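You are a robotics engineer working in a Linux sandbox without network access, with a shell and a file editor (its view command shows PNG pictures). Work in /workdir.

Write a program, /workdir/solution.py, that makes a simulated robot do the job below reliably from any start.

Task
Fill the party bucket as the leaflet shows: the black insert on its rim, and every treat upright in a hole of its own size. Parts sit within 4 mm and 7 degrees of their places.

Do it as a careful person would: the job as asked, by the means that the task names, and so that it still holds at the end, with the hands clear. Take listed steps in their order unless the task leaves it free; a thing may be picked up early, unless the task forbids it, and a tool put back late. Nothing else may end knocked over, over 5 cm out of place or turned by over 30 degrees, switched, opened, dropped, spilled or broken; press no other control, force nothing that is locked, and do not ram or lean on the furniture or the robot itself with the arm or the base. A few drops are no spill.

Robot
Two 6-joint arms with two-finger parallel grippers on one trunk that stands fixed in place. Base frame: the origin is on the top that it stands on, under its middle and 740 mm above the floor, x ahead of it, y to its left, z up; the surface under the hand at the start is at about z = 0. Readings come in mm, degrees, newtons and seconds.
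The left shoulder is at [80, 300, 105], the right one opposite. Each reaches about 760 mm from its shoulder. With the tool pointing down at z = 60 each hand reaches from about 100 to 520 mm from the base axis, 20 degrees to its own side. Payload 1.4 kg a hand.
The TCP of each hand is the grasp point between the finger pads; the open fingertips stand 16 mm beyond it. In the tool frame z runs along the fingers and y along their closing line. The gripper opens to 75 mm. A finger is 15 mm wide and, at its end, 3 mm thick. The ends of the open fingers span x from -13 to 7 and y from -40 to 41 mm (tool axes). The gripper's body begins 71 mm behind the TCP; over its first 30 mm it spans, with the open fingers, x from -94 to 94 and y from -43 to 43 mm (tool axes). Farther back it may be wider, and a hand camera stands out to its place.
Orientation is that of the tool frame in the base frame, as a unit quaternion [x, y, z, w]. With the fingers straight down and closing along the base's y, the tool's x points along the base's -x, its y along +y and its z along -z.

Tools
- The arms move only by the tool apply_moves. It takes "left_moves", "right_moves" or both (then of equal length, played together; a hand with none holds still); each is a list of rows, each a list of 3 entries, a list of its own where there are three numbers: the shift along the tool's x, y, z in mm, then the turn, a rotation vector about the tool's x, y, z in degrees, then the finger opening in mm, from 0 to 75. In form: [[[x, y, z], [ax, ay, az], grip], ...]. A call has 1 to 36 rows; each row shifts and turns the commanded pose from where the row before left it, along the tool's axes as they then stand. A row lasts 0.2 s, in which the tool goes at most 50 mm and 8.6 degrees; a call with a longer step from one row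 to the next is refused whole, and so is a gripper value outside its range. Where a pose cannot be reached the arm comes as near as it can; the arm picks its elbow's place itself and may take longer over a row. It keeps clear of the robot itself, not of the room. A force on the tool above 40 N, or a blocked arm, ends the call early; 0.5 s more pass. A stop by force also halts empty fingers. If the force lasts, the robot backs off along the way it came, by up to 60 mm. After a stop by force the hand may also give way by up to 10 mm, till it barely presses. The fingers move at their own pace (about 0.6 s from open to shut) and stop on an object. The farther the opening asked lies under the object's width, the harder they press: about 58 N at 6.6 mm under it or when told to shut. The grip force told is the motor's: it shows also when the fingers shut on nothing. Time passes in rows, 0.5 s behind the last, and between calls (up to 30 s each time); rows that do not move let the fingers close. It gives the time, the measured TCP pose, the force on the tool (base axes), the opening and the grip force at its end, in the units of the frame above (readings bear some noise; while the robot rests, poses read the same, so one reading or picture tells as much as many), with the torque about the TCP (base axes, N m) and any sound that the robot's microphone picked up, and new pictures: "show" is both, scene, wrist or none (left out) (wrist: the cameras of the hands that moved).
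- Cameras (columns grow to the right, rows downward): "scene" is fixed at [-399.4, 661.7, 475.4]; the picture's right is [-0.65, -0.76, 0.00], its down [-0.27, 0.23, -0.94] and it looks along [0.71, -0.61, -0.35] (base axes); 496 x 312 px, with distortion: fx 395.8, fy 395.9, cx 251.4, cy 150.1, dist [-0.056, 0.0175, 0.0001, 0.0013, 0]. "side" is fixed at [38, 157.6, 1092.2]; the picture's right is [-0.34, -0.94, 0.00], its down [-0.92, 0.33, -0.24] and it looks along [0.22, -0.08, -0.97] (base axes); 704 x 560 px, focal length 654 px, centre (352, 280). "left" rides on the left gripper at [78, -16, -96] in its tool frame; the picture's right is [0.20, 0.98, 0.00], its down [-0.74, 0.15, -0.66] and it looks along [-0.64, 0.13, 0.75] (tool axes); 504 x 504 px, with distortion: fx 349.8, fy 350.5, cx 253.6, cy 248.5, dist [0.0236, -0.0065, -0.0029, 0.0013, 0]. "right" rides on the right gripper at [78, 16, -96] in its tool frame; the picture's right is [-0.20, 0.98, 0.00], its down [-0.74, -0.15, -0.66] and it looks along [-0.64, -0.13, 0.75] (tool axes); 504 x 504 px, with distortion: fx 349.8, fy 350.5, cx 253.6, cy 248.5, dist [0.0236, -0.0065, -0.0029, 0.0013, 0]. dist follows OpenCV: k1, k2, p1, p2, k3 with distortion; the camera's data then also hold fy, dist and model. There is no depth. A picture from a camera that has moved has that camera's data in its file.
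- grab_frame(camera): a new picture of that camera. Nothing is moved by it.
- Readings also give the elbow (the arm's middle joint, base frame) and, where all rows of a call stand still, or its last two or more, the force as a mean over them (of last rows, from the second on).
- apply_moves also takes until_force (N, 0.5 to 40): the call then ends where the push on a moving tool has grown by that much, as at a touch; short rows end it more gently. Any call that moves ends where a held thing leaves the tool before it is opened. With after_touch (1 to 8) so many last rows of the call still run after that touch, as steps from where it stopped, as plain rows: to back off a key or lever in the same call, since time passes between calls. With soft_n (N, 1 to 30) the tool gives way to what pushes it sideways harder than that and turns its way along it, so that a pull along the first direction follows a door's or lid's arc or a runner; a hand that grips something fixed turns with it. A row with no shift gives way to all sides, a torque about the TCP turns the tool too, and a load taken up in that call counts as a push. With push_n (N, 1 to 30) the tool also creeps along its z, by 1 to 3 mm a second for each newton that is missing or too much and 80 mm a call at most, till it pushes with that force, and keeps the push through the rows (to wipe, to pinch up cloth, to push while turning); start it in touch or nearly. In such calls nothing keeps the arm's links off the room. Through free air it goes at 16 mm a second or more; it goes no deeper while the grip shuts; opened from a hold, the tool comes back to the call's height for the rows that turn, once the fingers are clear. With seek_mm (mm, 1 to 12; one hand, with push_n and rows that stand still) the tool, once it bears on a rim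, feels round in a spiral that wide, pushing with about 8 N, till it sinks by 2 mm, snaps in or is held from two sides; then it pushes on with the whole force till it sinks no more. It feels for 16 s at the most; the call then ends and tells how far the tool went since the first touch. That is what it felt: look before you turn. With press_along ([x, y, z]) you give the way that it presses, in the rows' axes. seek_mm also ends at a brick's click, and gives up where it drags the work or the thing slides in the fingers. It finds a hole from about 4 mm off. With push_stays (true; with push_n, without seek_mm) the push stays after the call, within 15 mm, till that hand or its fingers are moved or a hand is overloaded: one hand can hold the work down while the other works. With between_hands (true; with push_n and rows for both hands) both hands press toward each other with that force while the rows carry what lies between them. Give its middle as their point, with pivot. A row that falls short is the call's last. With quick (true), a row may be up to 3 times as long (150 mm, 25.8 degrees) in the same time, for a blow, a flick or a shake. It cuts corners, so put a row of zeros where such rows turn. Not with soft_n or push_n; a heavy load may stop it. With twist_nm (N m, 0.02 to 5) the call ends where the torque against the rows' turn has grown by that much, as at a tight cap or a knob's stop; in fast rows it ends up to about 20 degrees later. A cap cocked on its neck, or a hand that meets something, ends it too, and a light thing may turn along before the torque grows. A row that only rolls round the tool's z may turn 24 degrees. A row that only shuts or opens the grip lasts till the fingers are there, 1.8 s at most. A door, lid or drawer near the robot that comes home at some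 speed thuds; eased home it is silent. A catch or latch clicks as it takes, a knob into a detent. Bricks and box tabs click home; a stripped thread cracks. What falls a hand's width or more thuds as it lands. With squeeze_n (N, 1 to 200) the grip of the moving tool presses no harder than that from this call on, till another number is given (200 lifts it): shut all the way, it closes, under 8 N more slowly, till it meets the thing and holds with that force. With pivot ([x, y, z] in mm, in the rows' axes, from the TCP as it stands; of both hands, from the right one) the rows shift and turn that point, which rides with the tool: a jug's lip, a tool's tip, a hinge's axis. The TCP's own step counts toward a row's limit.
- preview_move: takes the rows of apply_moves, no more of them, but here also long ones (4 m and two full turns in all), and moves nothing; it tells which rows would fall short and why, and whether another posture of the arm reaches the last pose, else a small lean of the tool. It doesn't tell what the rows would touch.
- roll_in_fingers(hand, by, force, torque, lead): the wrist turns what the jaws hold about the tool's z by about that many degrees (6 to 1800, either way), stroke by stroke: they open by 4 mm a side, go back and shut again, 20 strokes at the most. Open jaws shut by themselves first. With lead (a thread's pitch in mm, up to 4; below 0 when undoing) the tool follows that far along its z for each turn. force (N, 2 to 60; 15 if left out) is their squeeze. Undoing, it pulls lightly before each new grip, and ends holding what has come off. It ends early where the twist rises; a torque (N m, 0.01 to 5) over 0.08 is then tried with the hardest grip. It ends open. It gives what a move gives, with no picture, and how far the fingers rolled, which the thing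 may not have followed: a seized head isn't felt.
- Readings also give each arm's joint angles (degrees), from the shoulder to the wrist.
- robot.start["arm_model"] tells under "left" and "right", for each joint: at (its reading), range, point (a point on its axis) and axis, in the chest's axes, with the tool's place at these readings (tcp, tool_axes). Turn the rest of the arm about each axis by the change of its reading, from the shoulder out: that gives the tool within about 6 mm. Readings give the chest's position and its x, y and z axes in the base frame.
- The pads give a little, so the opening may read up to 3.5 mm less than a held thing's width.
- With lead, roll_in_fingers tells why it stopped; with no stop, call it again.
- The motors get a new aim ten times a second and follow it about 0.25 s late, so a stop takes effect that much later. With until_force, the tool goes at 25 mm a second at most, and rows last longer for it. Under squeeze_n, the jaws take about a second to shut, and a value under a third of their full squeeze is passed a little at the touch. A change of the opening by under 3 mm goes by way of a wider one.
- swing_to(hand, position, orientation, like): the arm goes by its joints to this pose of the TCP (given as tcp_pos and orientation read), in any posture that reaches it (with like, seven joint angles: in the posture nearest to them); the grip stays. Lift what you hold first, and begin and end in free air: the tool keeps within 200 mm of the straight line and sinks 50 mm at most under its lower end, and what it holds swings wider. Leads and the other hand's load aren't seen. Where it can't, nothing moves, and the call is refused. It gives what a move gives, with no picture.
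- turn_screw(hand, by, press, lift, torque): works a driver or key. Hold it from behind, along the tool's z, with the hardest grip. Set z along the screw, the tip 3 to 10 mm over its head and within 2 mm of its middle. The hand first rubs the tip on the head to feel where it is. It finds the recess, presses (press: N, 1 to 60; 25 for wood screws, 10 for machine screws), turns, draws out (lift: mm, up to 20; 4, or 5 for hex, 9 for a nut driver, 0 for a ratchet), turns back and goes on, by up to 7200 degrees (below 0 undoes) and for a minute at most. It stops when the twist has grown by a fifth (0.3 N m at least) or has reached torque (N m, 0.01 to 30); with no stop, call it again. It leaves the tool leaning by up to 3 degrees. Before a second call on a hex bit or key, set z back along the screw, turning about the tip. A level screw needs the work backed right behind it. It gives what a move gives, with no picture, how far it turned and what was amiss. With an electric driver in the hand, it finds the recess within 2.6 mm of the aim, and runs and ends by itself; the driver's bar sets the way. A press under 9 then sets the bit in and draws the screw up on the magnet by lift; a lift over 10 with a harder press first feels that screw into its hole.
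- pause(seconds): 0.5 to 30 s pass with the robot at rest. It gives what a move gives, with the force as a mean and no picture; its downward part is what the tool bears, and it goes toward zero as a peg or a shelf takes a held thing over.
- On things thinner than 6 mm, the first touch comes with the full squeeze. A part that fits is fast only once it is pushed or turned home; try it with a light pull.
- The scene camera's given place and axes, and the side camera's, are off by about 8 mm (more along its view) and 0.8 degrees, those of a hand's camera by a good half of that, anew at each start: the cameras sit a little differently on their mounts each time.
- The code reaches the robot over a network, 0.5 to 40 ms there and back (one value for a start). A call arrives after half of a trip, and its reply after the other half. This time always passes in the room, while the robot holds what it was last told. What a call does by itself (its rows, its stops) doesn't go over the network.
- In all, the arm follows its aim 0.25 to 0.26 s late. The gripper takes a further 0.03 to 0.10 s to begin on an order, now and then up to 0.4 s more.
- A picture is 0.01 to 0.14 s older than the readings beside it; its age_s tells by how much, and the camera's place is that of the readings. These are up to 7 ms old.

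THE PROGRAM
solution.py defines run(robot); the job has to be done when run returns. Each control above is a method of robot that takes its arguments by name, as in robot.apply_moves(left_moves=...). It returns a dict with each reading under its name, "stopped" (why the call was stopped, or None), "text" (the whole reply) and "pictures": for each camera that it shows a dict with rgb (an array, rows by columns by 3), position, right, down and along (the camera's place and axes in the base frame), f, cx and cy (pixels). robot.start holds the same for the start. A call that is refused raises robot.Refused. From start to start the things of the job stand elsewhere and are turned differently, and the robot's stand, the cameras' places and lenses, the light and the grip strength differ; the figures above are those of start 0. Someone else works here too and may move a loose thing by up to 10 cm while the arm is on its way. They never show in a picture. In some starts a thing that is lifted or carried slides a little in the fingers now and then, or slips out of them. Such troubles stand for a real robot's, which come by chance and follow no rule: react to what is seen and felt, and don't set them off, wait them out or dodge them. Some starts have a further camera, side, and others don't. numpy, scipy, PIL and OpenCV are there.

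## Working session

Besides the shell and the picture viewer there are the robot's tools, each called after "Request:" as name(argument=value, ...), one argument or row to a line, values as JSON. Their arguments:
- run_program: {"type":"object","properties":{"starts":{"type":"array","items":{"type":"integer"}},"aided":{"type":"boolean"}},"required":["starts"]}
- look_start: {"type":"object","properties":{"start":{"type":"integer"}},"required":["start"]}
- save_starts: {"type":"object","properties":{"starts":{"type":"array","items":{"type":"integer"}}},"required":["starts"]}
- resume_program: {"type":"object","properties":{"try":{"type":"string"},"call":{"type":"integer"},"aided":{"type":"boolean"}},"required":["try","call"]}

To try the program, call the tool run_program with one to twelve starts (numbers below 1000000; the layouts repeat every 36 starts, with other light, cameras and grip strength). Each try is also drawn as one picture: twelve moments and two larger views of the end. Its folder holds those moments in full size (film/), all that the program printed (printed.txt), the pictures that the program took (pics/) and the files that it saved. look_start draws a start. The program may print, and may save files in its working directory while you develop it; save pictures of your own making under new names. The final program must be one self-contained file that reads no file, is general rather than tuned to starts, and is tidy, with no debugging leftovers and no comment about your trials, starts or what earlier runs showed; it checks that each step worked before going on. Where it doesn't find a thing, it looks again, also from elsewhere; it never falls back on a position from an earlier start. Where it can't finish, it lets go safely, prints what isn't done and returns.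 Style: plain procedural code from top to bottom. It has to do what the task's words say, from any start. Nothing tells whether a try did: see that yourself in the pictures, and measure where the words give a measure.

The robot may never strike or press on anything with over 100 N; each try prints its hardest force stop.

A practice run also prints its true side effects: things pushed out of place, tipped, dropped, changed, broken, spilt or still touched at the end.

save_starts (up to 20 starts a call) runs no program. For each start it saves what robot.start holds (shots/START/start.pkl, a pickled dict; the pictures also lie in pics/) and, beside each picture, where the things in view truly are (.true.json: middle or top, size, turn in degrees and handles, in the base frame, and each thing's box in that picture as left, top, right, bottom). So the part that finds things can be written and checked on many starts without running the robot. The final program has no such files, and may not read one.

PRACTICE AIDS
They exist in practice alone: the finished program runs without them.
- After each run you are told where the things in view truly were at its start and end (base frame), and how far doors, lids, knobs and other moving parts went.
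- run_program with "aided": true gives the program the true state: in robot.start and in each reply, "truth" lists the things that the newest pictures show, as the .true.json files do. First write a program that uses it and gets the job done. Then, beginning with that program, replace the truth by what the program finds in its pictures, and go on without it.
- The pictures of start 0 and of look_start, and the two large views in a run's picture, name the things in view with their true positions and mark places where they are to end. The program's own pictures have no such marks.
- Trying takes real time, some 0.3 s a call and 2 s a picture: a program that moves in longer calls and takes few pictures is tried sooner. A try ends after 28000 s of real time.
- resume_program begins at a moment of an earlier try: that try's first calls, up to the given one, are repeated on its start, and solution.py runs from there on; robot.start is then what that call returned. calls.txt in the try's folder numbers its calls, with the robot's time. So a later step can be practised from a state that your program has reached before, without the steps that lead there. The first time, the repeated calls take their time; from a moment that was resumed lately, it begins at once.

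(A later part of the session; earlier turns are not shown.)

```bash
cd /workdir; cat src/c_filter.py
```

```text
# ---------------------------------------------------------------- what is known

# The filter's state: for each arm its joint offsets (6), the shift of its base (3) and the shift and turn
# of its camera (6); for each thing a shift and a turn (6) from its nominal pose.
ARM_STATE = {"left": 0, "right": 15}
ARM_SPREAD = np.array([1, 1, 1, 3, 3, 3, 10, 10, 10, 3.2, 3.2, 5.5, 0.4, 0.4, 0.4])
# Spreads of a thing's pose along and about its own axes.
ON_TABLE = (40, 40, 0.2, 0.1, 0.1, 10)
IN_HOLE = (0.6, 0.6, 0.4, 1.3, 1.3, 0)
IN_FINGERS = (1.5, 0.4, 1.5, 1.5, 3, 1)


class Trouble(Exception):
    """A step cannot be done; the text says why."""


def new_job(robot):
    job = SimpleNamespace(robot=robot, tool={}, gap={}, grip={}, mount={}, looked={}, things=[], random=np.random.default_rng(0))
    take_readings(job, robot.start)
    for side in BASES:
        job.mount[side] = inv(job.tool[side]) @ camera_reading(robot.start["pictures"][side])
        job.looked[side] = arm_joints(side, job.tool[side])
        job.grip[side] = 75.0
    for kind in ["bucket", "insert", "block"] + [kind for kind in TREATS for _ in range(4)]:
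        at = 30 + 6 * len(job.things)
        job.things.append(SimpleNamespace(state=slice(at, at + 6), kind=kind, parent=None, nominal=None, hole=None))
    job.bucket, job.insert, job.block, *job.treats = job.things
    job.state = np.zeros(30 + 6 * len(job.things))
    job.covariance = np.diag(np.r_[ARM_SPREAD, ARM_SPREAD, np.zeros(6 * len(job.things))] ** 2)
    for k, treat in enumerate(job.treats):
        seat(job, treat, job.block, k % 4)
    return job


def take_readings(job, reply):
    for side in BASES:
        turn = np.degrees(Rotation.from_quat(reply[side + "_orientation"]).as_rotvec())
        job.tool[side] = frame(reply[side + "_tcp_pos"], turn)
        job.gap[side] = reply[side + "_finger_gap"]
    return reply


def camera_reading(picture):
    axes = np.column_stack([picture["right"], picture["down"], picture["along"]])
    return frame(picture["position"], np.degrees(Rotation.from_matrix(axes).as_rotvec()))


def assume(job, thing, parent, nominal, spread, pivot=0.0):
    """Start a thing's estimate afresh, on a parent (a thing, a side or None). It tilts about the pivot's height."""
    thing.parent, thing.nominal, thing.hole = parent, nominal, None
    lever = np.diag(np.array(spread, float))
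    lever[0, 4], lever[1, 3] = -pivot * np.radians(spread[4]), pivot * np.radians(spread[3])
    job.state[thing.state] = job.covariance[thing.state] = job.covariance[:, thing.state] = 0
    job.covariance[thing.state, thing.state] = lever @ lever.T


def holes_of(holder, kind):
    return (INSERT_HOLES if holder.kind == "insert" else BLOCK_HOLES)[kind]


def seat(job, treat, holder, number):
    assume(job, treat, holder, holes_of(holder, treat.kind)[number], IN_HOLE)
    treat.hole = number


def known(thing):
    return thing.nominal is not None and (not isinstance(thing.parent, SimpleNamespace) or known(thing.parent))


def tool_pose(job, side, state=None):
    """Where the tool truly is."""
    errors = (job.state if state is None else state)[..., ARM_STATE[side]:]
    return frame(errors[..., 6:9]) @ arm_frames(side, arm_joints(side, job.tool[side]) + errors[..., :6])[-1]


def joints_for(job, side, tool):
    """The joint readings at which the tool truly has this pose."""
    errors = job.state[ARM_STATE[side]:]
    return arm_joints(side, frame(-errors[6:9]) @ tool) - errors[:6]


def mount_pose(job, side, state=None):
    errors = (job.state if state is None else state)[..., ARM_STATE[side]:]
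    return job.mount[side] @ frame(errors[..., 9:12], errors[..., 12:15])


def poses(job, state=None):
    """The pose of both tools, under their sides, and of each known thing, under its id."""
    state = job.state if state is None else state
    found = {side: tool_pose(job, side, state) for side in BASES}
    for thing in filter(known, job.things):
        errors = state[..., thing.state]
        parent = thing.parent if isinstance(thing.parent, str) else id(thing.parent)
        found[id(thing)] = found.get(parent, np.eye(4)) @ thing.nominal @ frame(errors[..., :3], errors[..., 3:])
    return found


def pose_of(job, thing):
    return poses(job)[id(thing)]


# ---------------------------------------------------------------- seeing

def develop(job, side, picture):
    """A hand camera's picture, ready for measuring."""
    job.tool[side] = camera_reading(picture) @ inv(job.mount[side])
    joints = arm_joints(side, job.tool[side])
    offsets = ARM_STATE[side] + np.arange(6)
    job.covariance[offsets, offsets] += np.minimum(0.01 + 0.004 * np.abs(joints - job.looked[side]), 0.1) ** 2
    job.looked[side] = joints
    rgb = cv2.GaussianBlur(picture["rgb"].astype(np.float32), (0, 0), 0.6)
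    shot = SimpleNamespace(side=side, lens=picture, rgb=rgb, logs=np.log(rgb + 12), hidden=np.zeros(rgb.shape[:2], np.uint8))
    for piece in gripper_pieces(side, job.gap[side])[:3]:
        points = moved(inv(mount_pose(job, side)), piece)
        flat = points[:, :2] / np.maximum(points[:, 2:], 5) * picture["f"] + (picture["cx"], picture["cy"])
        cv2.fillConvexPoly(shot.hidden, cv2.convexHull(np.rint(flat).astype(np.int32)), 1)
    shot.soft = cv2.GaussianBlur(shot.logs, (0, 0), 2)
    shot.hidden = cv2.dilate(shot.hidden, np.ones((7, 7), np.uint8))
    return shot


def project(shot, points):
    """Pixels of points in the camera's frame; those far out of view land far outside the picture."""
    lens = shot.lens
    k1, k2, p1, p2, k3 = lens.get("dist", np.zeros(5))
    x, y = (np.clip(points[..., k] / np.maximum(points[..., 2], 1e-3), -1.2, 1.2) for k in range(2))
    square = x * x + y * y
    gain = 1 + square * (k1 + square * (k2 + square * k3))
    return np.stack([lens["cx"] + lens["f"] * (x * gain + 2 * p1 * x * y + p2 * (square + 2 * x * x)),
                     lens["cy"] + lens.get("fy", lens["f"]) * (y * gain + 2 * p2 * x * y + p1 * (square + 2 * y * y))], -1)


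def sample(image, pixels):
    """The image at a two-dimensional array of pixel positions."""
    return cv2.remap(image, pixels.astype(np.float32), None, cv2.INTER_LINEAR, borderMode=cv2.BORDER_REPLICATE)


def in_picture(shot, pixels):
    return ((pixels > 3) & (pixels < np.array(shot.hidden.shape[::-1]) - 4)).all(-1)


def rim_of(part, eye):
    """The closed line of a part's points that makes its outline for this eye, clockwise in the picture."""
    points = part.points
    if part.mouth is not None:
        sight = eye - points
        behind_lip = (sight[:, :2] * (part.mouth - points)[:, :2]).sum(1) > sight[:, 2] * CHAMFER
        points = np.where(behind_lip[:, None], part.mouth, points)
    ahead = points.mean(0) - eye
    right = np.cross(ahead, (0.01, 0.02, 1))
    sight = (points - eye) @ np.column_stack([right, np.cross(ahead, right) / norm(ahead), ahead])
    corners = cv2.convexHull((sight[:, :2] / np.maximum(sight[:, 2:], 1)).astype(np.float32), returnPoints=False)[:, 0]
    return points[np.r_[corners, corners[0]]]


def along(line, spacing):
    """Evenly spread points on a line, and its direction at them."""
    run = np.r_[0, np.cumsum(norm(np.diff(line, axis=0), axis=1))]
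    count = max(int(run[-1] / spacing), 10)
    at = (np.arange(count)[:, None] + (0.3, 0.5, 0.7)) * run[-1] / count
    points = np.stack([np.interp(at, run, line[:, k]) for k in range(3)], -1)
    return points[:, 1], points[:, 2] - points[:, 0]


def behind_cones(points, eye, cones):
    """For each point and cone, whether the cone lies between the point and the eye."""
    x, y, low_radius, low, high_radius, high = np.array(cones, float).T
    start, sight = points[:, None], (eye - points)[:, None] + 1e-6
    ends = np.sort([(low + 0.2 - start[..., 2]) / sight[..., 2], (high - 0.2 - start[..., 2]) / sight[..., 2]], axis=0)
    first, last = np.maximum(ends[0], 0), np.minimum(ends[1], 1)
    slope = (high_radius - low_radius) / (high - low)
    dx, dy, radius = start[..., 0] - x, start[..., 1] - y, low_radius - 0.1 + slope * (start[..., 2] - low)
    a = sight[..., 0] ** 2 + sight[..., 1] ** 2 - (slope * sight[..., 2]) ** 2
    b = dx * sight[..., 0] + dy * sight[..., 1] - radius * slope * sight[..., 2]
    tries = np.array([first, last, np.clip(-b / a, first, last)])
    return (first < last) & ((a * tries + 2 * b) * tries + dx * dx + dy * dy < radius * radius).any(0)


def edges_of(shot, parts, pose, spacing):
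    """Points on the outlines of parts, so many pixels apart, for a pose in the camera's frame."""
    eye = inv(pose)[:3, 3]
    spacing *= norm(eye - parts[0].points.mean(0)) / shot.lens["f"]
    lines = [(k, *along(rim_of(part, eye), spacing)) for k, part in enumerate(parts) if part.colour]
    owner = np.concatenate([np.full(len(points), k) for k, points, _ in lines])
    points, ways = (np.vstack([line[k] for line in lines]) for k in (1, 2))
    is_hole = np.array([part.mouth is not None for part in parts])[owner]
    lifted = np.where(is_hole[:, None], points * (1, 1, 0) + (0, 0, PLATE_TOP), points)
    solids = [k for k, part in enumerate(parts) if part.cone]
    shown = ~(behind_cones(lifted, eye, [parts[k].cone for k in solids]) & (owner[:, None] != solids)).any(1)
    colours = np.array([COLOURS.get(part.colour, (0, 0, 0)) for part in parts], np.float32)[owner]
    return SimpleNamespace(points=points[shown], lifted=lifted[shown], ways=ways[shown], colours=colours[shown], is_hole=is_hole[shown])


def only(edges, keep):
    return SimpleNamespace(**{name: values[keep] for name, values in vars(edges).items()})


def pixels_and_normals(shot, edges, pose):
    pixels = project(shot, moved(pose, edges.points))
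    way = project(shot, moved(pose, edges.points + 0.1 * edges.ways)) - pixels
    return pixels, way[:, ::-1] * (1, -1) / (norm(way, axis=1, keepdims=True) + 1e-9)


def visible_edges(job, shot, thing, seen_as):
    """The outline of a thing, less what the hand and the other things hide. seen_as: poses in the camera's frame."""
    pose = seen_as[id(thing)]
    edges = edges_of(shot, SHAPES[thing.kind], pose, 4)
    pixels = project(shot, moved(pose, edges.points))
    edges = only(edges, in_picture(shot, pixels) & (sample(shot.hidden, pixels[None])[0] == 0))
    for other in filter(known, job.things):
        if other is not thing:
            back = inv(seen_as[id(other)])
            cones = [part.cone for part in SHAPES[other.kind] if part.cone]
            edges = only(edges, ~behind_cones(moved(back @ pose, edges.lifted), back[:3, 3], cones).any(1))
    return edges


def finger_edges(job, shot):
    line = FINGER_EDGE + (0, job.gap[shot.side] / 2, 0)
    points, ways = (np.vstack(pair) for pair in zip(along(line, 2), along(line[::-1] * (1, -1, 1), 2)))
    edges = SimpleNamespace(points=points, ways=ways, colours=np.tile(np.float32(COLOURS["dark"]), (len(points), 1)),
                            is_hole=np.zeros(len(points), bool))
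    return only(edges, in_picture(shot, project(shot, moved(inv(mount_pose(job, shot.side)), points))))


def measure(shot, edges, pose, reach):
    """How far outside each edge point, in pixels, the picture shows its edge, and whether it shows one."""
    pixels, normals = pixels_and_normals(shot, edges, pose)
    steps = np.arange(-reach - 3, reach + 3.1, 0.5)
    line = pixels[:, None] + steps[:, None] * normals[:, None]
    beside = [line + k * normals[:, None, ::-1] * (1, -1) for k in (-1, 0, 1)]
    logs, rgb = (sum(sample(image, where) for where in beside) / 3 for image in (shot.logs, shot.rgb))
    steps = steps[2:-2]
    fall = ((logs[:, :-4] - logs[:, 4:]) * edges.colours[:, None]).sum(-1)
    peak = (np.sqrt(np.maximum(fall, 0)) * (np.abs(steps) <= reach) / (1 + 0.5 * (steps / reach) ** 2)).argmax(1)
    weights = ((rgb[:, 1:-3] - rgb[:, 3:-1]) ** 2).sum(-1) ** 2 * np.exp(-0.5 * ((steps - steps[peak, None]) / 1.2) ** 2) + 1e-9
    strong = fall[np.arange(len(peak)), peak] > np.where(edges.is_hole, 0.04, 0.07)
    return (weights * steps).sum(1) / weights.sum(1), strong


def fit(job, shot, things, reaches=(14, 9, 5, 3, 2, 2)):
    """Fit things (or "fingers") to a picture. Gives the new estimate and how well each agrees; changes nothing."""
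    size = len(job.state)
    state, nudges = job.state, np.vstack([np.zeros(size), 0.01 * np.eye(size)])
    small = frame(0.01 * np.eye(6, 3), 0.01 * np.eye(6, 3, -3))
    floor = np.diag(np.array([0.1, 0.1, 0.1, 0.08, 0.08, 0.08, 0.25]) ** 2)
    for reach in reaches:
        found = poses(job, state + nudges)
        to_camera = inv(found[shot.side] @ mount_pose(job, shot.side, state + nudges))
        seen_as = {key: to_camera[0] @ pose[0] for key, pose in found.items()}
        information, pull, agreement = np.zeros((size, size)), np.zeros(size), []
        for thing in things:
            fingers = isinstance(thing, str)
            stack = to_camera @ found[shot.side if fingers else id(thing)]
            edges = finger_edges(job, shot) if fingers else visible_edges(job, shot, thing, seen_as)
            if len(edges.points) < 8:
                agreement.append(SimpleNamespace(count=0, share=0.0, holes=0.0))
                continue
            offsets, strong = measure(shot, edges, stack[0], reach)
            good = strong & (np.abs(offsets) < 1.3)
            agreement.append(SimpleNamespace(count=len(good), share=good[~edges.is_hole].sum() / max((~edges.is_hole).sum(), 1),
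                                             holes=good[edges.is_hole].sum() / max(edges.is_hole.sum(), 1)))
            # The thing's own pose in this picture, with the width of its edges as a seventh unknown ...
            pixels, normals = pixels_and_normals(shot, edges, stack[0])
            slopes = ((project(shot, moved(stack[0] @ small, edges.points)) - pixels) * normals).sum(-1) / 0.01
            slopes = np.vstack([slopes, np.ones(len(pixels))])
            weighted = slopes * strong / (1 + (3 * offsets / reach) ** 2) ** 2 / (0.35 * reach) ** 2
            soften = inv(np.eye(7) + weighted @ slopes.T @ floor)
            # ... and how that pose depends on the state.
            change = inv(stack[0]) @ stack[1:]
            link = np.column_stack([change[:, :3, 3], turn_of(change), np.zeros(size)]) / 0.01
            information += link @ soften @ weighted @ slopes.T @ link.T
            pull += link @ soften @ weighted @ offsets
        gain = inv(np.eye(size) + information @ job.covariance)
        force = gain @ (pull + information @ (state - job.state))
        state = job.state + job.covariance @ force
    covariance = job.covariance @ gain
    return SimpleNamespace(state=state, covariance=(covariance + covariance.T) / 2, agreement=agreement,
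                           surprise=float(np.sqrt(abs(force @ job.covariance @ force))))


def adopt(job, result):
    job.state, job.covariance = result.state, result.covariance
```

```bash
cd /workdir; cat src/d_search.py src/e_motion.py
```

```text
# ---------------------------------------------------------------- searching a picture

CELL, TILE = 5, 20  # the search grid's step in mm, and the cells that share one outline


def riders(job, thing):
    """A thing and all that rests on it."""
    return [thing] + [rider for other in job.things if other.parent is thing for rider in riders(job, other)]


def contrast(job, shot, kind, pose, shifts):
    """How well the picture shows such a thing at the pose moved by each shift, from -1 to 1."""
    to_camera = inv(tool_pose(job, shot.side) @ mount_pose(job, shot.side))
    pose = to_camera @ pose
    if pose[2, 3] < 60 or norm(pose[:2, 3]) > pose[2, 3] + 100:
        return np.zeros(len(shifts))
    edges = edges_of(shot, [part for part in SHAPES[kind] if part.mouth is None], pose, 10)
    step = pixels_and_normals(shot, edges, pose)[1] * (5 if kind in TREATS else 11) * shot.lens["f"] / norm(pose[:3, 3])
    pixels = project(shot, moved(pose, edges.points) + (shifts @ to_camera[:3, :3].T)[:, None])
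    fall = ((sample(shot.soft, pixels - step) - sample(shot.soft, pixels + step)) * edges.colours).sum(-1)
    shown = in_picture(shot, pixels) & (sample(shot.hidden, pixels) == 0)
    return (np.clip(fall / 0.3, -1, 1) * shown).mean(1)


def contrast_map(job, shot, kind, pose, corner, tiles):
    """The contrast over a square grid of places on the table, indexed by x and y."""
    steps = CELL * (np.arange(TILE) - TILE // 2)
    shifts = np.stack(np.meshgrid(steps, steps, [0], indexing="ij"), -1).reshape(-1, 3)
    middles = CELL * (TILE * np.arange(tiles) + TILE // 2)
    return np.block([[contrast(job, shot, kind, frame((corner[0] + x, corner[1] + y, 0)) @ pose, shifts).reshape(TILE, TILE)
                      for y in middles] for x in middles])


def best_places(scores, turns, corner, count):
    """The best distinct poses, with their scores, from one map for each of the turns."""
    scores, places = np.array(scores), []
    for _ in range(count):
        k, i, j = np.unravel_index(scores.argmax(), scores.shape)
        places.append((scores[k, i, j], frame((corner[0] + CELL * i, corner[1] + CELL * j, 0)) @ turns[k]))
        scores[apart(turns[k], turns)[1] < 14, max(i - 5, 0):i + 6, max(j - 5, 0):j + 6] = -1
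    return places


def guesses(job, shot, thing, centre, tiles):
    """Where the bucket, the insert or the block may stand near the centre, the likeliest first."""
    corner = np.asarray(centre)[:2] - CELL * TILE * tiles / 2
    if thing is job.block:
        treats = riders(job, thing)[1:]
        maps = {kind: np.pad(contrast_map(job, shot, kind, frame((0, 0, BLOCK_FLOOR)), corner, tiles), 30)
                for kind in {treat.kind for treat in treats}}
        turns, size = spin(np.arange(0, 360, 3.0)), TILE * tiles
        scores = np.zeros((len(turns), size, size))
        for treat in treats:
            for k, (i, j) in enumerate(np.rint((turns @ treat.nominal)[:, :2, 3] / CELL).astype(int) + 30):
                scores[k] += maps[treat.kind][i:i + size, j:j + size] / len(treats)
        places = [((score + contrast(job, shot, "block", pose, np.zeros((1, 3)))[0]) / 2, pose)
                  for score, pose in best_places(scores, turns, corner, 40)]
    else:
        parts = [(thing.kind, np.eye(4))]
        if job.insert.parent is thing:
            parts.append(("insert", job.insert.nominal))
        scores = np.mean([contrast_map(job, shot, kind, pose, corner, tiles) for kind, pose in parts], axis=0)
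        places = best_places([scores], spin([0.0]), corner, 3)
    return [pose for score, pose in sorted(places, key=lambda place: -place[0])[:3] if score > 0.15]


def best_turn(job, shot, pose):
    """The turn of the insert at which its holes, and the treats in them, agree best with the picture."""
    to_camera = inv(tool_pose(job, shot.side) @ mount_pose(job, shot.side))
    treats = riders(job, job.insert)[1:]
    turns, scores = np.arange(0, 360 if treats else 90, 2.0), []
    for turned in pose @ spin(turns):
        edges = edges_of(shot, SHAPES["insert"], to_camera @ turned, 4)
        edges = only(edges, edges.is_hole)
        pixels, normals = pixels_and_normals(shot, edges, to_camera @ turned)
        inside, outside = sample(shot.logs, np.stack([pixels - 2.5 * normals, pixels + 2.5 * normals]))
        shown = in_picture(shot, pixels) & (sample(shot.hidden, pixels[None])[0] == 0)
        score = (np.clip((outside - inside).mean(1) / 0.2, -1, 1) * shown).mean()
        scores.append(score + sum(contrast(job, shot, treat.kind, turned @ treat.nominal, np.zeros((1, 3)))[0] for treat in treats) / 4)
    return turns[np.argmax(scores)]


def snapshot(job):
    return job.state.copy(), job.covariance.copy(), [dict(vars(thing)) for thing in job.things]


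def restore(job, saved):
    job.state, job.covariance = saved[0].copy(), saved[1].copy()
    for thing, fields in zip(job.things, saved[2]):
        vars(thing).update(fields)


def agrees(result, things):
    """Whether a fit shows the things, taken together, where it puts them."""
    counts = np.array([each.count for each in result.agreement])
    shares = np.array([each.share for each in result.agreement])
    holes = [each.holes for each, thing in zip(result.agreement, things) if thing.kind == "insert" and each.count > 100]
    return counts.sum() > 80 and counts @ shares > 0.55 * counts.sum() and min(holes, default=1) > 0.4 and result.surprise < 8


def locate(job, shot, thing, centre, tiles):
    """Search a picture for the bucket, the insert or the block, and keep what is found."""
    saved, things = snapshot(job), riders(job, thing)
    for guess in guesses(job, shot, thing, centre, tiles):
        assume(job, thing, None, guess, ON_TABLE)
        for treat in things:
            if treat.hole is not None:
                seat(job, treat, treat.parent, treat.hole)
        if job.insert in things:
            rough = fit(job, shot, things[:1 + things.index(job.insert)], (20, 14, 9, 5, 3))
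            before, job.state = job.state, rough.state
            turn = best_turn(job, shot, pose_of(job, job.insert))
            job.state = before
            assume(job, thing, None, guess @ frame(rough.state[thing.state][:3] * (1, 1, 0), rough.state[thing.state][3:] * (0, 0, 1) + (0, 0, turn)), ON_TABLE)
        result = fit(job, shot, things, (20, 14, 9, 5, 3, 2, 2))
        if agrees(result, things):
            adopt(job, result)
            return True
        restore(job, saved)
    return False


# ---------------------------------------------------------------- keeping clear

CLUTTER_HEIGHT = 78  # between its steps a hand keeps above this, and so above things that aren't part of the job
TRAVEL_MARGIN = 12


def other_side(side):
    return "right" if side == "left" else "left"


def held_by(job, side):
    return next((thing for thing in job.things if thing.parent == side), None)


def obstacles(job, side, without=()):
    """(pose, solid) for all that a hand has to keep clear of."""
    found = poses(job)
    things = [thing for thing in filter(known, job.things) if thing.parent != side and thing not in without]
    solids = [(found[id(thing)], solid) for thing in things for solid in SOLIDS[thing.kind]]
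    solids += [(np.eye(4), (0, 0, 55, 0, 1000, 0))] + [(frame(base), (0, 0, 60, 0, 170, 0)) for base in BASES.values()]
    other = other_side(side)
    joints = [pose[:3, 3] for pose in arm_frames(other, arm_joints(other, job.tool[other]))[1:5]]
    middles = [np.linspace(start, end, 4) for start, end in zip(joints[:2], joints[1:3])]
    middles += [joints[3:], moved(found[other], np.array([[-44, 0, -85], [-15, 0, -25], [60, 0, -100]]))]
    return solids + [(frame(middle), (0, 0, 65, -65, 65, 65)) for middle in np.vstack(middles)]


def clutter(job):
    return np.eye(4), (2000, 2000, 0, -1000, CLUTTER_HEIGHT if known(job.bucket) else BUCKET_HEIGHT + 5, 0)


def hand_points(job, side, gap=None):
    """Points over a hand and what it holds, in the tool frame."""
    points = gripper_pieces(side, job.gap[side] if gap is None else gap)
    thing = held_by(job, side)
    if thing is not None:
        found = poses(job)
        for _, _, radius, low, high, _ in SOLIDS[thing.kind]:
            rings = [circle(radius, z, count=6 + int(radius / 3)) for z in np.linspace(low, high, 2 + int((high - low) / 20))]
            points.append(moved(inv(found[side]) @ found[id(thing)], np.vstack(rings)))
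    return np.vstack(points)


def clearance(tools, points, obstacle):
    """For each tool pose, the least distance from its points to the obstacle."""
    pose, (half_x, half_y, radius, low, high, rounding) = obstacle
    local = moved((inv(pose) @ tools).astype(np.float32), points.astype(np.float32))
    x, y = np.maximum(np.abs(local[..., 0]) - float(half_x), 0), np.maximum(np.abs(local[..., 1]) - float(half_y), 0)
    out = np.sqrt(x * x + y * y) - float(radius - rounding)
    up = np.abs(local[..., 2] - float(low + high) / 2) - float((high - low) / 2 - rounding)
    outside = np.sqrt(np.maximum(out, 0) ** 2 + np.maximum(up, 0) ** 2)
    return (outside + np.minimum(np.maximum(out, up), 0)).min(-1, initial=1e3) - rounding


def least_clearance(tools, points, solids):
    return np.min([clearance(tools, points, solid) for solid in solids], axis=0)


def joint_room(job, side, tools):
    """How far the joints stay from their limits."""
    joints = joints_for(job, side, tools)
    return np.minimum(joints - JOINT_RANGE[0], JOINT_RANGE[1] - joints).min(-1)


def plan_way(job, side, goal):
    """Poses that lead to the goal in straight, free lines: the shortest way through random stops."""
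    ends = np.array([tool_pose(job, side), goal])
    points, solids = hand_points(job, side), obstacles(job, side) + [clutter(job)]
    at_ends = np.array([clearance(ends, points, solid) for solid in solids])
    least_room = min(3, joint_room(job, side, ends).min() - 1)

    def free(tools):
        fine = joint_room(job, side, tools) > least_room
        from_ends = norm(tools[:, None, :3, 3] - ends[:, :3, 3], axis=-1)
        for k in np.argsort(at_ends.min(1)):
            if fine.any():
                margin = np.minimum((at_ends[k] + 0.15 * from_ends[fine] - 1).min(1), TRAVEL_MARGIN)
                fine[fine] = clearance(tools[fine], points, solids[k]) > margin
        return fine

    count, random = 600, job.random
    start_joints, goal_joints = arm_joints(side, ends)
    stops = arm_frames(side, start_joints + random.uniform(0, 1, (count, 1)) * (goal_joints - start_joints))[-1]
    shifts = (random.normal(0, (60, 60, 45), (count, 3)) + (0, 0, 35)) * random.uniform(0.2, 1.3, (count, 1))
    stops = frame(shifts) @ stops @ spin(-np.abs(random.normal(0, 8, count)), (0, 1, 0))
    farthest = max(*ends[:, 0, 3], pose_of(job, job.bucket)[0, 3] + 115 if known(job.bucket) else 0)
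    stops = stops[(stops[:, 0, 3] < farthest) & (np.abs(stops[:, 1, 3]) < max(340, *np.abs(ends[:, 1, 3])))]
    nodes = np.concatenate([ends, stops[free(stops)][:70]])
    distance, angle = apart(nodes[:, None], nodes[None])
    length = distance + 2 * angle
    queue, reached = [(0.0, 0.0, [0])], set()
    while queue:
        _, cost, way = heapq.heappop(queue)
        if way[-1] in reached:
            continue
        if len(way) > 1 and not free(between(nodes[way[-2]], nodes[way[-1]], 1 + int(length[way[-2], way[-1]] / 14))).all():
            continue
        if way[-1] == 1:
            return list(nodes[way[1:]])
        reached.add(way[-1])
        for k in set(range(len(nodes))) - reached:
            further = cost + length[way[-1], k] + 60
            heapq.heappush(queue, (further + 1.3 * length[k, 1] + 60 * (k != 1), further, way + [k]))
    raise Trouble(f"no free way for the {side} hand")


# ---------------------------------------------------------------- moving

def play(job, side, rows, **options):
    """Play rows of a shift and a turn at the hand's present grip, in as many calls as they need."""
    rows = [[np.asarray(shift, float).tolist(), np.asarray(turn, float).tolist(), float(job.grip[side])] for shift, turn in rows]
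    for first in range(0, len(rows), 36):
        reply = take_readings(job, job.robot.apply_moves(**{side + "_moves": rows[first:first + 36]}, **options))
        if reply["stopped"]:
            break
    return reply


STILL = ((0, 0, 0), (0, 0, 0))


def set_grip(job, side, opening, **options):
    if opening != job.grip[side]:
        job.grip[side] = opening
        play(job, side, [STILL] * 3, **options)


def go(job, side, goal, step=30, **options):
    """Move in a straight line. The step from the measured pose is commanded, so a steady sag does no harm."""
    start, end = job.tool[side], arm_frames(side, joints_for(job, side, goal))[-1]
    distance, angle = apart(start, end)
    way = np.concatenate([[start], between(start, end, 1 + int(max(distance / step, angle / 6)))])
    steps = inv(way[:-1]) @ way[1:]
    return play(job, side, list(zip(steps[:, :3, 3], turn_of(steps))), **options)


def go_freely(job, side, goal, step=30):
    stopped = go(job, side, goal, step)["stopped"]
    if stopped or apart(tool_pose(job, side), goal)[0] > 20:
        raise Trouble(f"the {side} hand was stopped: {stopped or 'out of reach'}")


def settle(job, side, goal, tolerance, point=(0, 0, 0)):
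    """Go to the goal and correct what friction leaves over, till a point of the tool is there within the tolerance."""
    for _ in range(6):
        go_freely(job, side, goal, 15)
        miss = (moved(tool_pose(job, side), np.array([point])) - moved(goal, np.array([point])))[0]
        if norm(miss * (1, 1, 0.5)) < tolerance:
            return


def travel(job, side, goal):
    for stop in plan_way(job, side, goal):
        go_freely(job, side, stop)


def take_shot(job, side):
    return develop(job, side, play(job, side, [STILL], show="wrist")["pictures"][side])


def go_to_view(job, side, point, distance, variety=0.0):
    """Take a hand to where its camera sees the point from about this distance, past its own fingers."""
    count, random = 4000, job.random
    tools = spin(random.uniform(-180, 180, count)) @ leaning(random.uniform(-30, 40, count))
    sight = tools[:, :3, :3] @ np.array([-0.37, 0.1 if side == "left" else -0.1, 0.92])
    stretch = random.uniform(0.85, 1.5, count)
    eyes = point - distance * stretch[:, None] * sight
    tools[:, :3, 3] = eyes - tools[:, :3, :3] @ job.mount[side][:3, 3]
    joints = arm_joints(side, tools)
    cost = (np.abs(np.degrees(np.arccos(-sight[:, 2])) - 38) / 15 + 2 * np.abs(stretch - 1) + variety * random.uniform(0, 1, count)
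            + norm(joints - arm_joints(side, job.tool[side]), axis=1) / 200 + np.abs(joints[:, 5]) / 150)
    inside = (tools[:, 0, 3] > 120) & (tools[:, 0, 3] < 430) & (np.abs(tools[:, 1, 3]) < max(340, abs(point[1]) - 60))
    order = [k for k in np.argsort(cost) if inside[k]]
    tools = tools[order][joint_room(job, side, tools[order]) > 6][:300]
    tools = tools[least_clearance(tools, hand_points(job, side), obstacles(job, side) + [clutter(job)]) > 20]
    for tool in tools:
        if known(job.bucket) and norm((point - pose_of(job, job.bucket)[:3, 3])[:2]) > BUCKET_RADIUS:
            back = inv(pose_of(job, job.bucket))
            if behind_cones(moved(back, point[None]), (back @ tool @ job.mount[side])[:3, 3], [(0, 0, 110, 0, 110, 180)]).any():
                continue
        travel(job, side, tool)
        return True
    return False


def park(job, side):
    """Hold a hand high up in front of its own shoulder."""
    travel(job, side, frame(BASES[side] + (200, 0, 260)) @ leaning(35))
```

```bash
cd /workdir; cat dev/geo2.py dev/load.py dev/hook.py dev/x4.py dev/feas.py; ls runs; ls shots | head -50
```

```text
from load import *
from scipy.spatial import cKDTree
LAY=pickle.load(open('dev/lay.pkl','rb'))
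def data():
    for s in (1,2,4,6):
        L=pickle.load(open(f'runs/005_start{s}/log.pkl','rb')); st=pickle.load(open(f'shots/{s}/start.pkl','rb'))
        yield s,st,[e['r'] for e in L if e['tag']=='view']
    for d in ('009_start0','010_start17','010_start25','010_start5','010_start33','010_start10'):
        L=readlog(d); yield int(d.split('start')[1]),L[0]['r'],[e['r'] for e in shots(L)]
DATA=list(data())
names=list(S.GEO)
def sequence(s,st,R,collect):
    job=S.new_job(types.SimpleNamespace(start=st)); l=LAY[s]; last={}
    for side in S.BASES: S.adopt(job,S.fit(job,S.develop(job,side,st['pictures'][side]),['fingers'],(30,30,20,14,9,5,3,2,2)))
    S.assume(job,job.block,None,S.frame((*l['block'],0),(0,0,l['byaw'])),(2,2,.2,.1,.1,1))
    for rep in range(2):
      for r in R:
        for t in r['truth']:
            th={'party bucket':job.bucket,'treat insert':job.insert}.get(t['name'])
            if th and last.get(th.kind)!=t['centre']:
                last[th.kind]=t['centre']; S.assume(job,th,None,S.frame((*t['centre'][:2],0),(0,0,t['yaw'])),(1,1,.2,.1,.1,1))
        S.take_readings(job,r); side=list(r['pictures'])[0]; sh=S.develop(job,side,r['pictures'][side]); T=[t for t in job.things if S.known(t)]
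        res=S.fit(job,sh,T,(35,35,25,14,9,5,3,2,2) if rep==0 else (9,5,3,2,2))
        if S.agrees(res,T):
            S.adopt(job,res)
            if rep: collect(job,sh,T,res)
if __name__=='__main__':
  for it in range(int(sys.argv[1])):
    DS=[]
    for n in names: DS.append(S.build_shapes({**S.GEO,n:S.GEO[n]+.05}))
    A=np.zeros((len(names),)*2); b=np.zeros(len(names)); stats={}
    def collect(job,sh,T,res):
        global A,b
        f=S.poses(job); C=S.inv(f[sh.side]@S.mount_pose(job,sh.side)); sa={a:C@b_ for a,b_ in f.items()}
        small=S.frame(0.01*np.eye(6,3),0.01*np.eye(6,3,-3))
        for grp,sig in (([job.bucket],0),([job.insert],0),(S.riders(job,job.block),1)):
            if not S.known(grp[0]): continue
            rows=[]
            for k,t in enumerate(grp):
                e=S.visible_edges(job,sh,t,sa); P=sa[id(t)]
                if len(e.points)<20: continue
                o,stg=S.measure(sh,e,P,2); u,nn=S.pixels_and_normals(sh,e,P); eye=S.inv(P)[:3,3]
                G=np.zeros((len(u),len(names)))
                for pi,part in enumerate(S.SHAPES[t.kind]):
                    if not part.colour or part.mouth is not None: continue
                    rim=S.rim_of(part,eye); idx=cKDTree(part.points).query(rim)[1]
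                    a_,d_=rim[:-1],np.diff(rim,axis=0); fr=np.clip(((e.points[:,None]-a_)*d_).sum(-1)/(d_*d_).sum(-1),0,1); ds=S.norm(e.points[:,None]-a_-fr[...,None]*d_,axis=-1)
                    j=ds.argmin(1); m=(ds.min(1)<1e-4)&(np.abs(e.colours-S.COLOURS[part.colour]).sum(1)<1e-4); fr=fr[np.arange(len(j)),j][:,None]
                    stats.setdefault((t.kind,pi),[]).extend(np.where(stg,o,9)[m])
                    for gi in range(len(names)):
                        dP=DS[gi][t.kind][pi].points-part.points
                        if np.abs(dP).max()>0:
                            dp=dP[idx[j]]*(1-fr)+dP[idx[j+1]]*fr
                            G[m,gi]=(((S.project(sh,S.moved(P,e.points+dp))-u)*nn).sum(1)/.05)[m]
                sl=lambda M:(((S.project(sh,S.moved(M,e.points))-u)*nn).sum(-1)/.01).T
                J=np.zeros((len(u),6+7*len(grp))); P0=sa[id(grp[0])]; J[:,:6]=sl(P0@small@S.inv(P0)@P); J[:,6+7*k:12+7*k]=sl(P@small); J[:,12+7*k]=1
                rows.append((np.c_[G,J],o,stg/(1+(o/.7)**2)**2/.7**2))
            if not rows: continue
            J,o,w=[np.concatenate(x) for x in zip(*rows)]
            pr=np.r_[[3,3,1,.3,.3,1],np.concatenate([[.5,.5,.1,1,1,1e-3,.15] if k else [1e-3]*6+[.15] for k in range(len(grp))])]
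            H=J.T@(w[:,None]*J); g=J.T@(w*o); n=len(names); K=H[:n,n:]@S.inv(H[n:,n:]+np.diag(1/pr**2))
            A+=H[:n,:n]-K@H[n:,:n]; b+=g[:n]-K@g[n:]
    for d in DATA: sequence(*d,collect)
    fixed=('i3','b2','b4','s3','k2')
    A+=np.diag([1e6 if n in fixed else .1 for n in names]); d=np.linalg.solve(A,b)
    for n,x in zip(names,d): S.GEO[n]=round(float(S.GEO[n]+x),2)
    S.SHAPES=S.build_shapes(S.GEO); print(S.GEO)
    print(' '.join(f'{k[0][:3]}{k[1]}:n{len(v)} {np.median([x for x in v if x<9]):.2f}/{np.median(np.abs(v)):.2f}/{np.mean(np.abs(v)<1.3):.2f}' for k,v in stats.items()))
import sys,glob,types; sys.path.insert(0,'/workdir/dev')
import numpy as np, cv2, pickle
np.set_printoptions(precision=2,suppress=True,linewidth=190)
from mont import mont
S=types.ModuleType('S')
SRC=''.join(open(f).read() for f in sorted(glob.glob('/workdir/src/*.py')))
open('/tmp/S.py','w').write(SRC)
exec(compile(SRC,'/tmp/S.py','exec'),S.__dict__)
def overlay(job,shot,things,k=2,gamma=.75,flip=True):
    im=cv2.resize(cv2.cvtColor(shot.lens['rgb'],cv2.COLOR_RGB2BGR),None,fx=k,fy=k,interpolation=cv2.INTER_CUBIC); im=(255*(im/255.)**gamma).astype(np.uint8)
    f=S.poses(job); C=S.inv(f[shot.side]@S.mount_pose(job,shot.side)); sa={a:C@b for a,b in f.items()}
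    for t in things:
        if isinstance(t,str): e=S.finger_edges(job,shot); T=sa[shot.side]
        elif S.known(t): e=S.visible_edges(job,shot,t,sa); T=sa[id(t)]
        else: continue
        if len(e.points)==0: continue
        o,st=S.measure(shot,e,T,2); u=S.project(shot,S.moved(T,e.points))
        for p,a,b in zip(u,o,st): cv2.circle(im,(int(round((p[0]+.5)*k-.5)),int(round((p[1]+.5)*k-.5))),1,(0,255,0) if b and abs(a)<1.3 else (0,0,255) if b else (255,128,0),-1)
    return cv2.rotate(im,cv2.ROTATE_180) if flip else im
def agree(r): return ' '.join(f'{a.count}:{a.share:.2f}'+(f'/{a.holes:.2f}' if a.holes else '') for a in r.agreement)+f' s={r.surprise:.1f}'
def readlog(d):
    L=pickle.load(open(f'/workdir/runs/{d}/log.pkl','rb'))
    for e in L:
        for p in e['r'].get('pictures',{}).values(): p['rgb']=cv2.imdecode(p['rgb'],1)
    return L
def jobat(L,e):
    job=S.new_job(types.SimpleNamespace(start=L[0]['r'])); j=e['job']; job.state=j['state'].copy(); job.covariance=j['cov'].copy(); job.looked=dict(j['looked'])
    for t,f in zip(job.things,j['things']):
        vars(t).update(f); t.parent=job.things[f['parent']] if isinstance(f['parent'],int) else f['parent']
    S.take_readings(job,e['r']); side=list(e['r']['pictures'])[0]
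    return job,S.develop(job,side,e['r']['pictures'][side])
def shots(L): return [e for e in L if 'job' in e]


# ---- development logging
import pickle as _pk, time as _tm, traceback as _tb, copy as _cp
np.set_printoptions(precision=2,suppress=True,linewidth=190)
_LOG=[]; _JOB=[]; _print=print
def print(*a):
    with open('dbg.txt','a') as f: _print(*a,file=f)
class _Spy:
    def __init__(s,r): s.r=r; s.start=r.start; s.Refused=r.Refused; s.n=0; s.last=r.start; s.keep('start',{},r.start)
    def keep(s,name,kw,r):
        q=dict(r); q['pictures']={k:{**p,'rgb':cv2.imencode('.png',p['rgb'])[1]} for k,p in r.get('pictures',{}).items()}
        _LOG.append(dict(name=name,kw=kw,r=q,n=s.n,by=[f.name for f in _tb.extract_stack()[-9:-2]]))
        if _JOB and q['pictures']:
            j=_JOB[0]; ids={id(t):k for k,t in enumerate(j.things)}
            _LOG[-1]['job']=dict(state=j.state.copy(),cov=j.covariance.copy(),looked=dict(j.looked),things=[{**vars(t),'parent':ids.get(id(t.parent),t.parent)} for t in j.things])
    def __getattr__(s,name):
        def f(**kw):
            r=getattr(s.r,name)(**kw); s.n+=1; s.last=r; s.keep(name,kw,r)
            if r.get('stopped') or 'out of reach' in r['text']: print(f'  [{s.n}] STOP',r.get('stopped'),[l for l in r['text'].splitlines() if 'out of reach' in l])
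            return r
        return f
_new_job,_run,_fit=new_job,run,fit
def new_job(robot):
    _JOB.append(_new_job(robot)); return _JOB[0]
def fit(job,shot,things,*a):
    r=_fit(job,shot,things,*a)
    print(f'  [{job.robot.n}] {shot.side[0]} fit',' '.join(f"{(t if isinstance(t,str) else t.kind)[:3]}{g.count}:{g.share:.2f}"+(f'/{g.holes:.2f}' if g.holes else '') for t,g in zip(things,r.agreement) if g.count),f's={r.surprise:.1f}')
    return r
def run(robot):
    t=_tm.time(); c=_tm.process_time(); spy=_Spy(robot)
    try: _run(spy)
    except Exception: print(_tb.format_exc()); _print(_tb.format_exc()[-500:])
    finally:
        _pk.dump(_LOG,open('log.pkl','wb')); print('calls',spy.n,'t',spy.last['t'],'real',round(_tm.time()-t),'cpu',round(_tm.process_time()-c))
def run(robot):
    job=new_job(robot)
    for side in BASES:
        adopt(job,fit(job,develop(job,side,robot.start['pictures'][side]),['fingers'],(30,30,20,14,9,5,3,2,2)))
        up=tool_pose(job,side)@spin(-18,(0,1,0)); up[2,3]=195
        go_freely(job,side,up); park(job,side)
    for side,sign in (('left',1),('right',-1)):
        for y in (370,130,-100):
            pt=np.array([290,sign*y,50.])
            if not go_to_view(job,side,pt,330): print('no view',side,y); continue
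            shot=take_shot(job,side)
            print(side,y,tool_pose(job,side)[:3,3],arm_joints(side,job.tool[side]))
            for t in job.things[:3]:
                if not known(t): print(t.kind,locate(job,shot,t,pt,5))
        park(job,side)
    for t in job.things[:3]:
        if not known(t): continue
        p=pose_of(job,t)[:3,3]+(0,0,70 if t is job.bucket else 30)
        side='left' if p[1]>0 else 'right'
        for k in range(3):
            if go_to_view(job,side,p,300 if t is job.bucket else 230,5): take_shot(job,side)
        park(job,side)
import sys,heapq,time; sys.path.insert(0,'dev')
from vis import *
from xlib import *
L=pickle.load(open('dev/lay.pkl','rb'))
#            r  len  grasp ring ang row
KIND={'L':(13.5,98,87,29,45,1),'S':(12.5,79,78,60,0,0),'B':(8.5,75,74,62,45,-1)}
def hand(side,g):
    P=[]
    for z in np.r_[16:-25:-5.,-32:-57:-12.]:
        t=np.interp(z,[-56,-12,16],[27,7.6,3]); xb=-7-(16-z)*.89
        for x in np.linspace(xb,6,2+int((6-xb)/16)):
            for y in (g/2,g/2+t): P+=[(x,y,z),(x,-y,z)]
    w=max(43,g/2+28)
    P+=[(x,y,z) for x in np.linspace(-94,6,5) for y in np.linspace(-w,w,5) for z in (-56,)]
    s=-17 if side=='left' else 17
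    P+=[(86+a,s+b,-105+c) for a in (-15,0,15) for b in (-15,0,15) for c in (-15,0,15)]
    P+=[(x,s*.5,-112) for x in (10,30,50)]
    return np.array(P,np.float32)
def dist(pts,o):
    x,y,r,z,rr=o
    a=np.hypot(pts[...,0]-x,pts[...,1]-y)-(r-rr); b=pts[...,2]-(z-rr)
    return (np.hypot(np.maximum(a,0),np.maximum(b,0))-rr+np.minimum(np.maximum(a,b),0)).min(-1)
AZ=np.arange(0,360,7.5); LE=np.arange(10,51,5.)
RR=np.array([[tool_R(a,l) for a in AZ] for l in LE])
def col(k,p): return (p[0],p[1],KIND[k][0],p[2]+KIND[k][1]-(2 if k=='L' else 0),11 if k=='L' else 1)
DROP=8
def table(side,k,foot,base,others,up,up0):
    r,ln,h=KIND[k][:3]; p=foot+[0,0,h+up0]+RR@[1,0,0]
    m=np.minimum(ik(side,p,RR)[1],ik(side,p+[0,0,up-up0],RR)[1]); ok=m>4
    pts=(p[ok][:,None,:]+hand(side,2*r+6)@RR[ok].swapaxes(-1,-2)).astype(np.float32)
    D=np.full((len(others)+1,)+ok.shape,-9.)
    if ok.any():
        D[0][ok]=np.min([dist(pts,o) for o in base],0)
        for i,o in enumerate(others): D[i+1][ok]=dist(pts,o)
    return D
def solve(l,iy):
    b=l['bucket']; Rb=rz(l['byaw'])
    slots={k:[np.r_[l['block'],5]+Rb@[58*(j-1.5),64*KIND[k][5],0] for j in range(4)] for k in KIND}
    fixed=[(0,0,55,999,0),(60,300,60,170,0),(60,-300,60,170,0),(*b,89,147,0),(*b,9,167,0)]
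    holes={k:[np.r_[b,124]+rz(iy+KIND[k][4]+90*j)@[KIND[k][3],0,0] for j in range(4)] for k in KIND}
    out=[]
    for n,k in enumerate('LSB'):
        base=fixed+[col(q,p) for q in 'LSB'[:n] for p in holes[q]]+[col(q,p) for q in 'LSB'[n+1:] for p in slots[q]]
        pl=slots[k]+holes[k]; oth=[col(k,p) for p in pl]
        T={(s,i,u):table(s,k,p,base,oth,35,u*DROP) for s in('left','right') for i,p in enumerate(pl) for u in (0,1)}
        Q=[(0,(0,1,2,3),[])]; seen=set(); res='NONE'
        while Q:
            c,st,path=heapq.heappop(Q)
            if st in seen: continue
            seen.add(st)
            if st==(4,5,6,7): res=' '.join(path); break
            for a in st:
                rest=[i for i in st if i!=a]; idx=[0]+[i+1 for i in rest]
                for s in ('left','right'):
                    A=T[s,a,0][idx].min(0).max(1)
                    if A.max()<1.5: continue
                    for h in range(8):
                        if h in st: continue
                        cl=np.minimum(A,T[s,h,1][idx].min(0).max(1))
                        cost=np.where(cl>1.5,1+.3*np.maximum(0,5-cl)+np.abs(LE-25)/50+.5*(h<4),99); i=cost.argmin()
                        if cost[i]<50: heapq.heappush(Q,(c+cost[i],tuple(sorted(rest+[h])),path+[f'{s[0]}{a}{h}:{LE[i]:.0f}/{min(cl[i],9):.0f}']))
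        out.append((c if res!='NONE' else 99,res))
    return out
if __name__=='__main__':
  for s,l in L.items():
    t=time.time(); R={iy:solve(l,iy) for iy in (0,22,45,67)}
    print(s,[[round(c,1) for c,_ in o] for o in R.values()],round(time.time()-t,1))
    if s in (0,5,10,25,17): print('    ',min(R.values(),key=lambda o:sum(c for c,_ in o)))
003_start33
004_start0
005_start1
005_start2
005_start4
005_start6
006_start2
007_start0
007_start17
008_start0
009_start0
010_start10
010_start17
010_start25
010_start33
010_start5
0
1
10
11
12
13
14
15
16
17
18
19
2
20
21
22
23
24
25
26
27
28
29
3
30
32
33
34
35
4
5
6
7
9
```

```bash
cd /workdir; sleep 100; cat /tmp/bash_jobs.1000/8fb6549c1519/stdout; ls /tmp/bash_jobs.1000/8fb6549c1519/; cat shots/0/pics/*scene*.true.json 2>/dev/null | head -c 2500; ls shots/0 shots/0/pics
```

```text
pid
stderr
stdout
waiter
{"time_s": 0.0, "things": [{"name": "party bucket", "centre": [310.0, 128.0, 72.0], "size": [174.0, 174.0, 144.0], "yaw": 179.0, "tilt": 0, "foot_top_z": [0.0, 144.0], "box": [186, 142, 260, 214]}, {"name": "treat insert", "centre": [261.0, 354.0, 25.0], "size": [178.0, 178.0, 49.0], "yaw": -80.0, "tilt": 0, "foot_top_z": [0.0, 49.0], "box": [104, 218, 195, 276]}, {"name": "sweet tube", "centre": [325.0, -22.0, 45.0], "size": [25.0, 25.0, 79.0], "yaw": 46.0, "tilt": 0, "foot_top_z": [5.0, 84.0], "box": [260, 158, 269, 182]}, {"name": "sweet tube", "centre": [313.0, -79.0, 45.0], "size": [25.0, 25.0, 79.0], "yaw": 83.0, "tilt": 0, "foot_top_z": [5.0, 84.0], "box": [278, 154, 287, 177]}, {"name": "sweet tube", "centre": [302.0, -136.0, 45.0], "size": [25.0, 25.0, 79.0], "yaw": 120.0, "tilt": 0, "foot_top_z": [5.0, 84.0], "box": [295, 151, 304, 173]}, {"name": "sweet tube", "centre": [290.0, -192.0, 45.0], "size": [25.0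, 25.0, 79.0], "yaw": 157.0, "tilt": 0, "foot_top_z": [5.0, 84.0], "box": [311, 148, 320, 169]}, {"name": "bubble tube", "centre": [262.0, -9.0, 43.0], "size": [17.0, 17.0, 75.0], "yaw": -102.0, "tilt": 0, "foot_top_z": [5.0, 80.0], "box": [274, 168, 281, 190]}, {"name": "bubble tube", "centre": [251.0, -66.0, 43.0], "size": [17.0, 17.0, 75.0], "yaw": -65.0, "tilt": 0, "foot_top_z": [5.0, 80.0], "box": [292, 164, 299, 185]}, {"name": "bubble tube", "centre": [239.0, -123.0, 43.0], "size": [17.0, 17.0, 75.0], "yaw": -28.0, "tilt": 0, "foot_top_z": [5.0, 80.0], "box": [309, 159, 317, 181]}, {"name": "bubble tube", "centre": [227.0, -180.0, 43.0], "size": [17.0, 17.0, 75.0], "yaw": 9.0, "tilt": 0, "foot_top_z": [5.0, 80.0], "box": [326, 156, 333, 177]}, {"name": "pumpkin lollipop", "centre": [387.0, -36.0, 54.0], "size": [27.0, 27.0, 98.0], "yaw": -166.0, "tilt": 2, "foot_top_z": [4.0, 104.0]}, {"name": "pumpkin lollipop", "centre": [377.0, -93.0, 54.0], "size": [27.0, 27.0, 98.0], "yaw": -129.0, "tilt": 2, "foot_top_z": [4.0, 104.0], "box": [266, 141, 275, 168]}, {"name": "pumpkin lollipop", "centre": [366.0, -149.0, 54.0], "size": [27.0, 27.0, 98.0], "yaw": -92.0, "tilt": 2, "foot_top_z": [4.0, 104.0], "box": [282, 137, 291, 155]}, {"name": "pumpkin lollipop", "centre": [355.0, -205.0, 54.0], "size": [27.0, 27.0, 98.0], "yaw": -55.0, "tilt": 2, "foot_top_z": [4.0, 104.0], "box": [297, 134, 306, 151]}, {"name": "ball of twine", "centre": [271.0, -342.0, 36.0], "size": [74.0, 74.0, 72.0], "yaw": -78.0, "tilt": 0, "foot_top_z": [0.0, 72.0], "box": shots/0:
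pics
start.pkl

shots/0/pics:
000_left.json
000_left.png
000_left.true.json
000_right.json
000_right.png
000_right.true.json
000_scene.json
000_scene.png
000_scene.true.json
000_side.json
000_side.png
000_side.true.json
```

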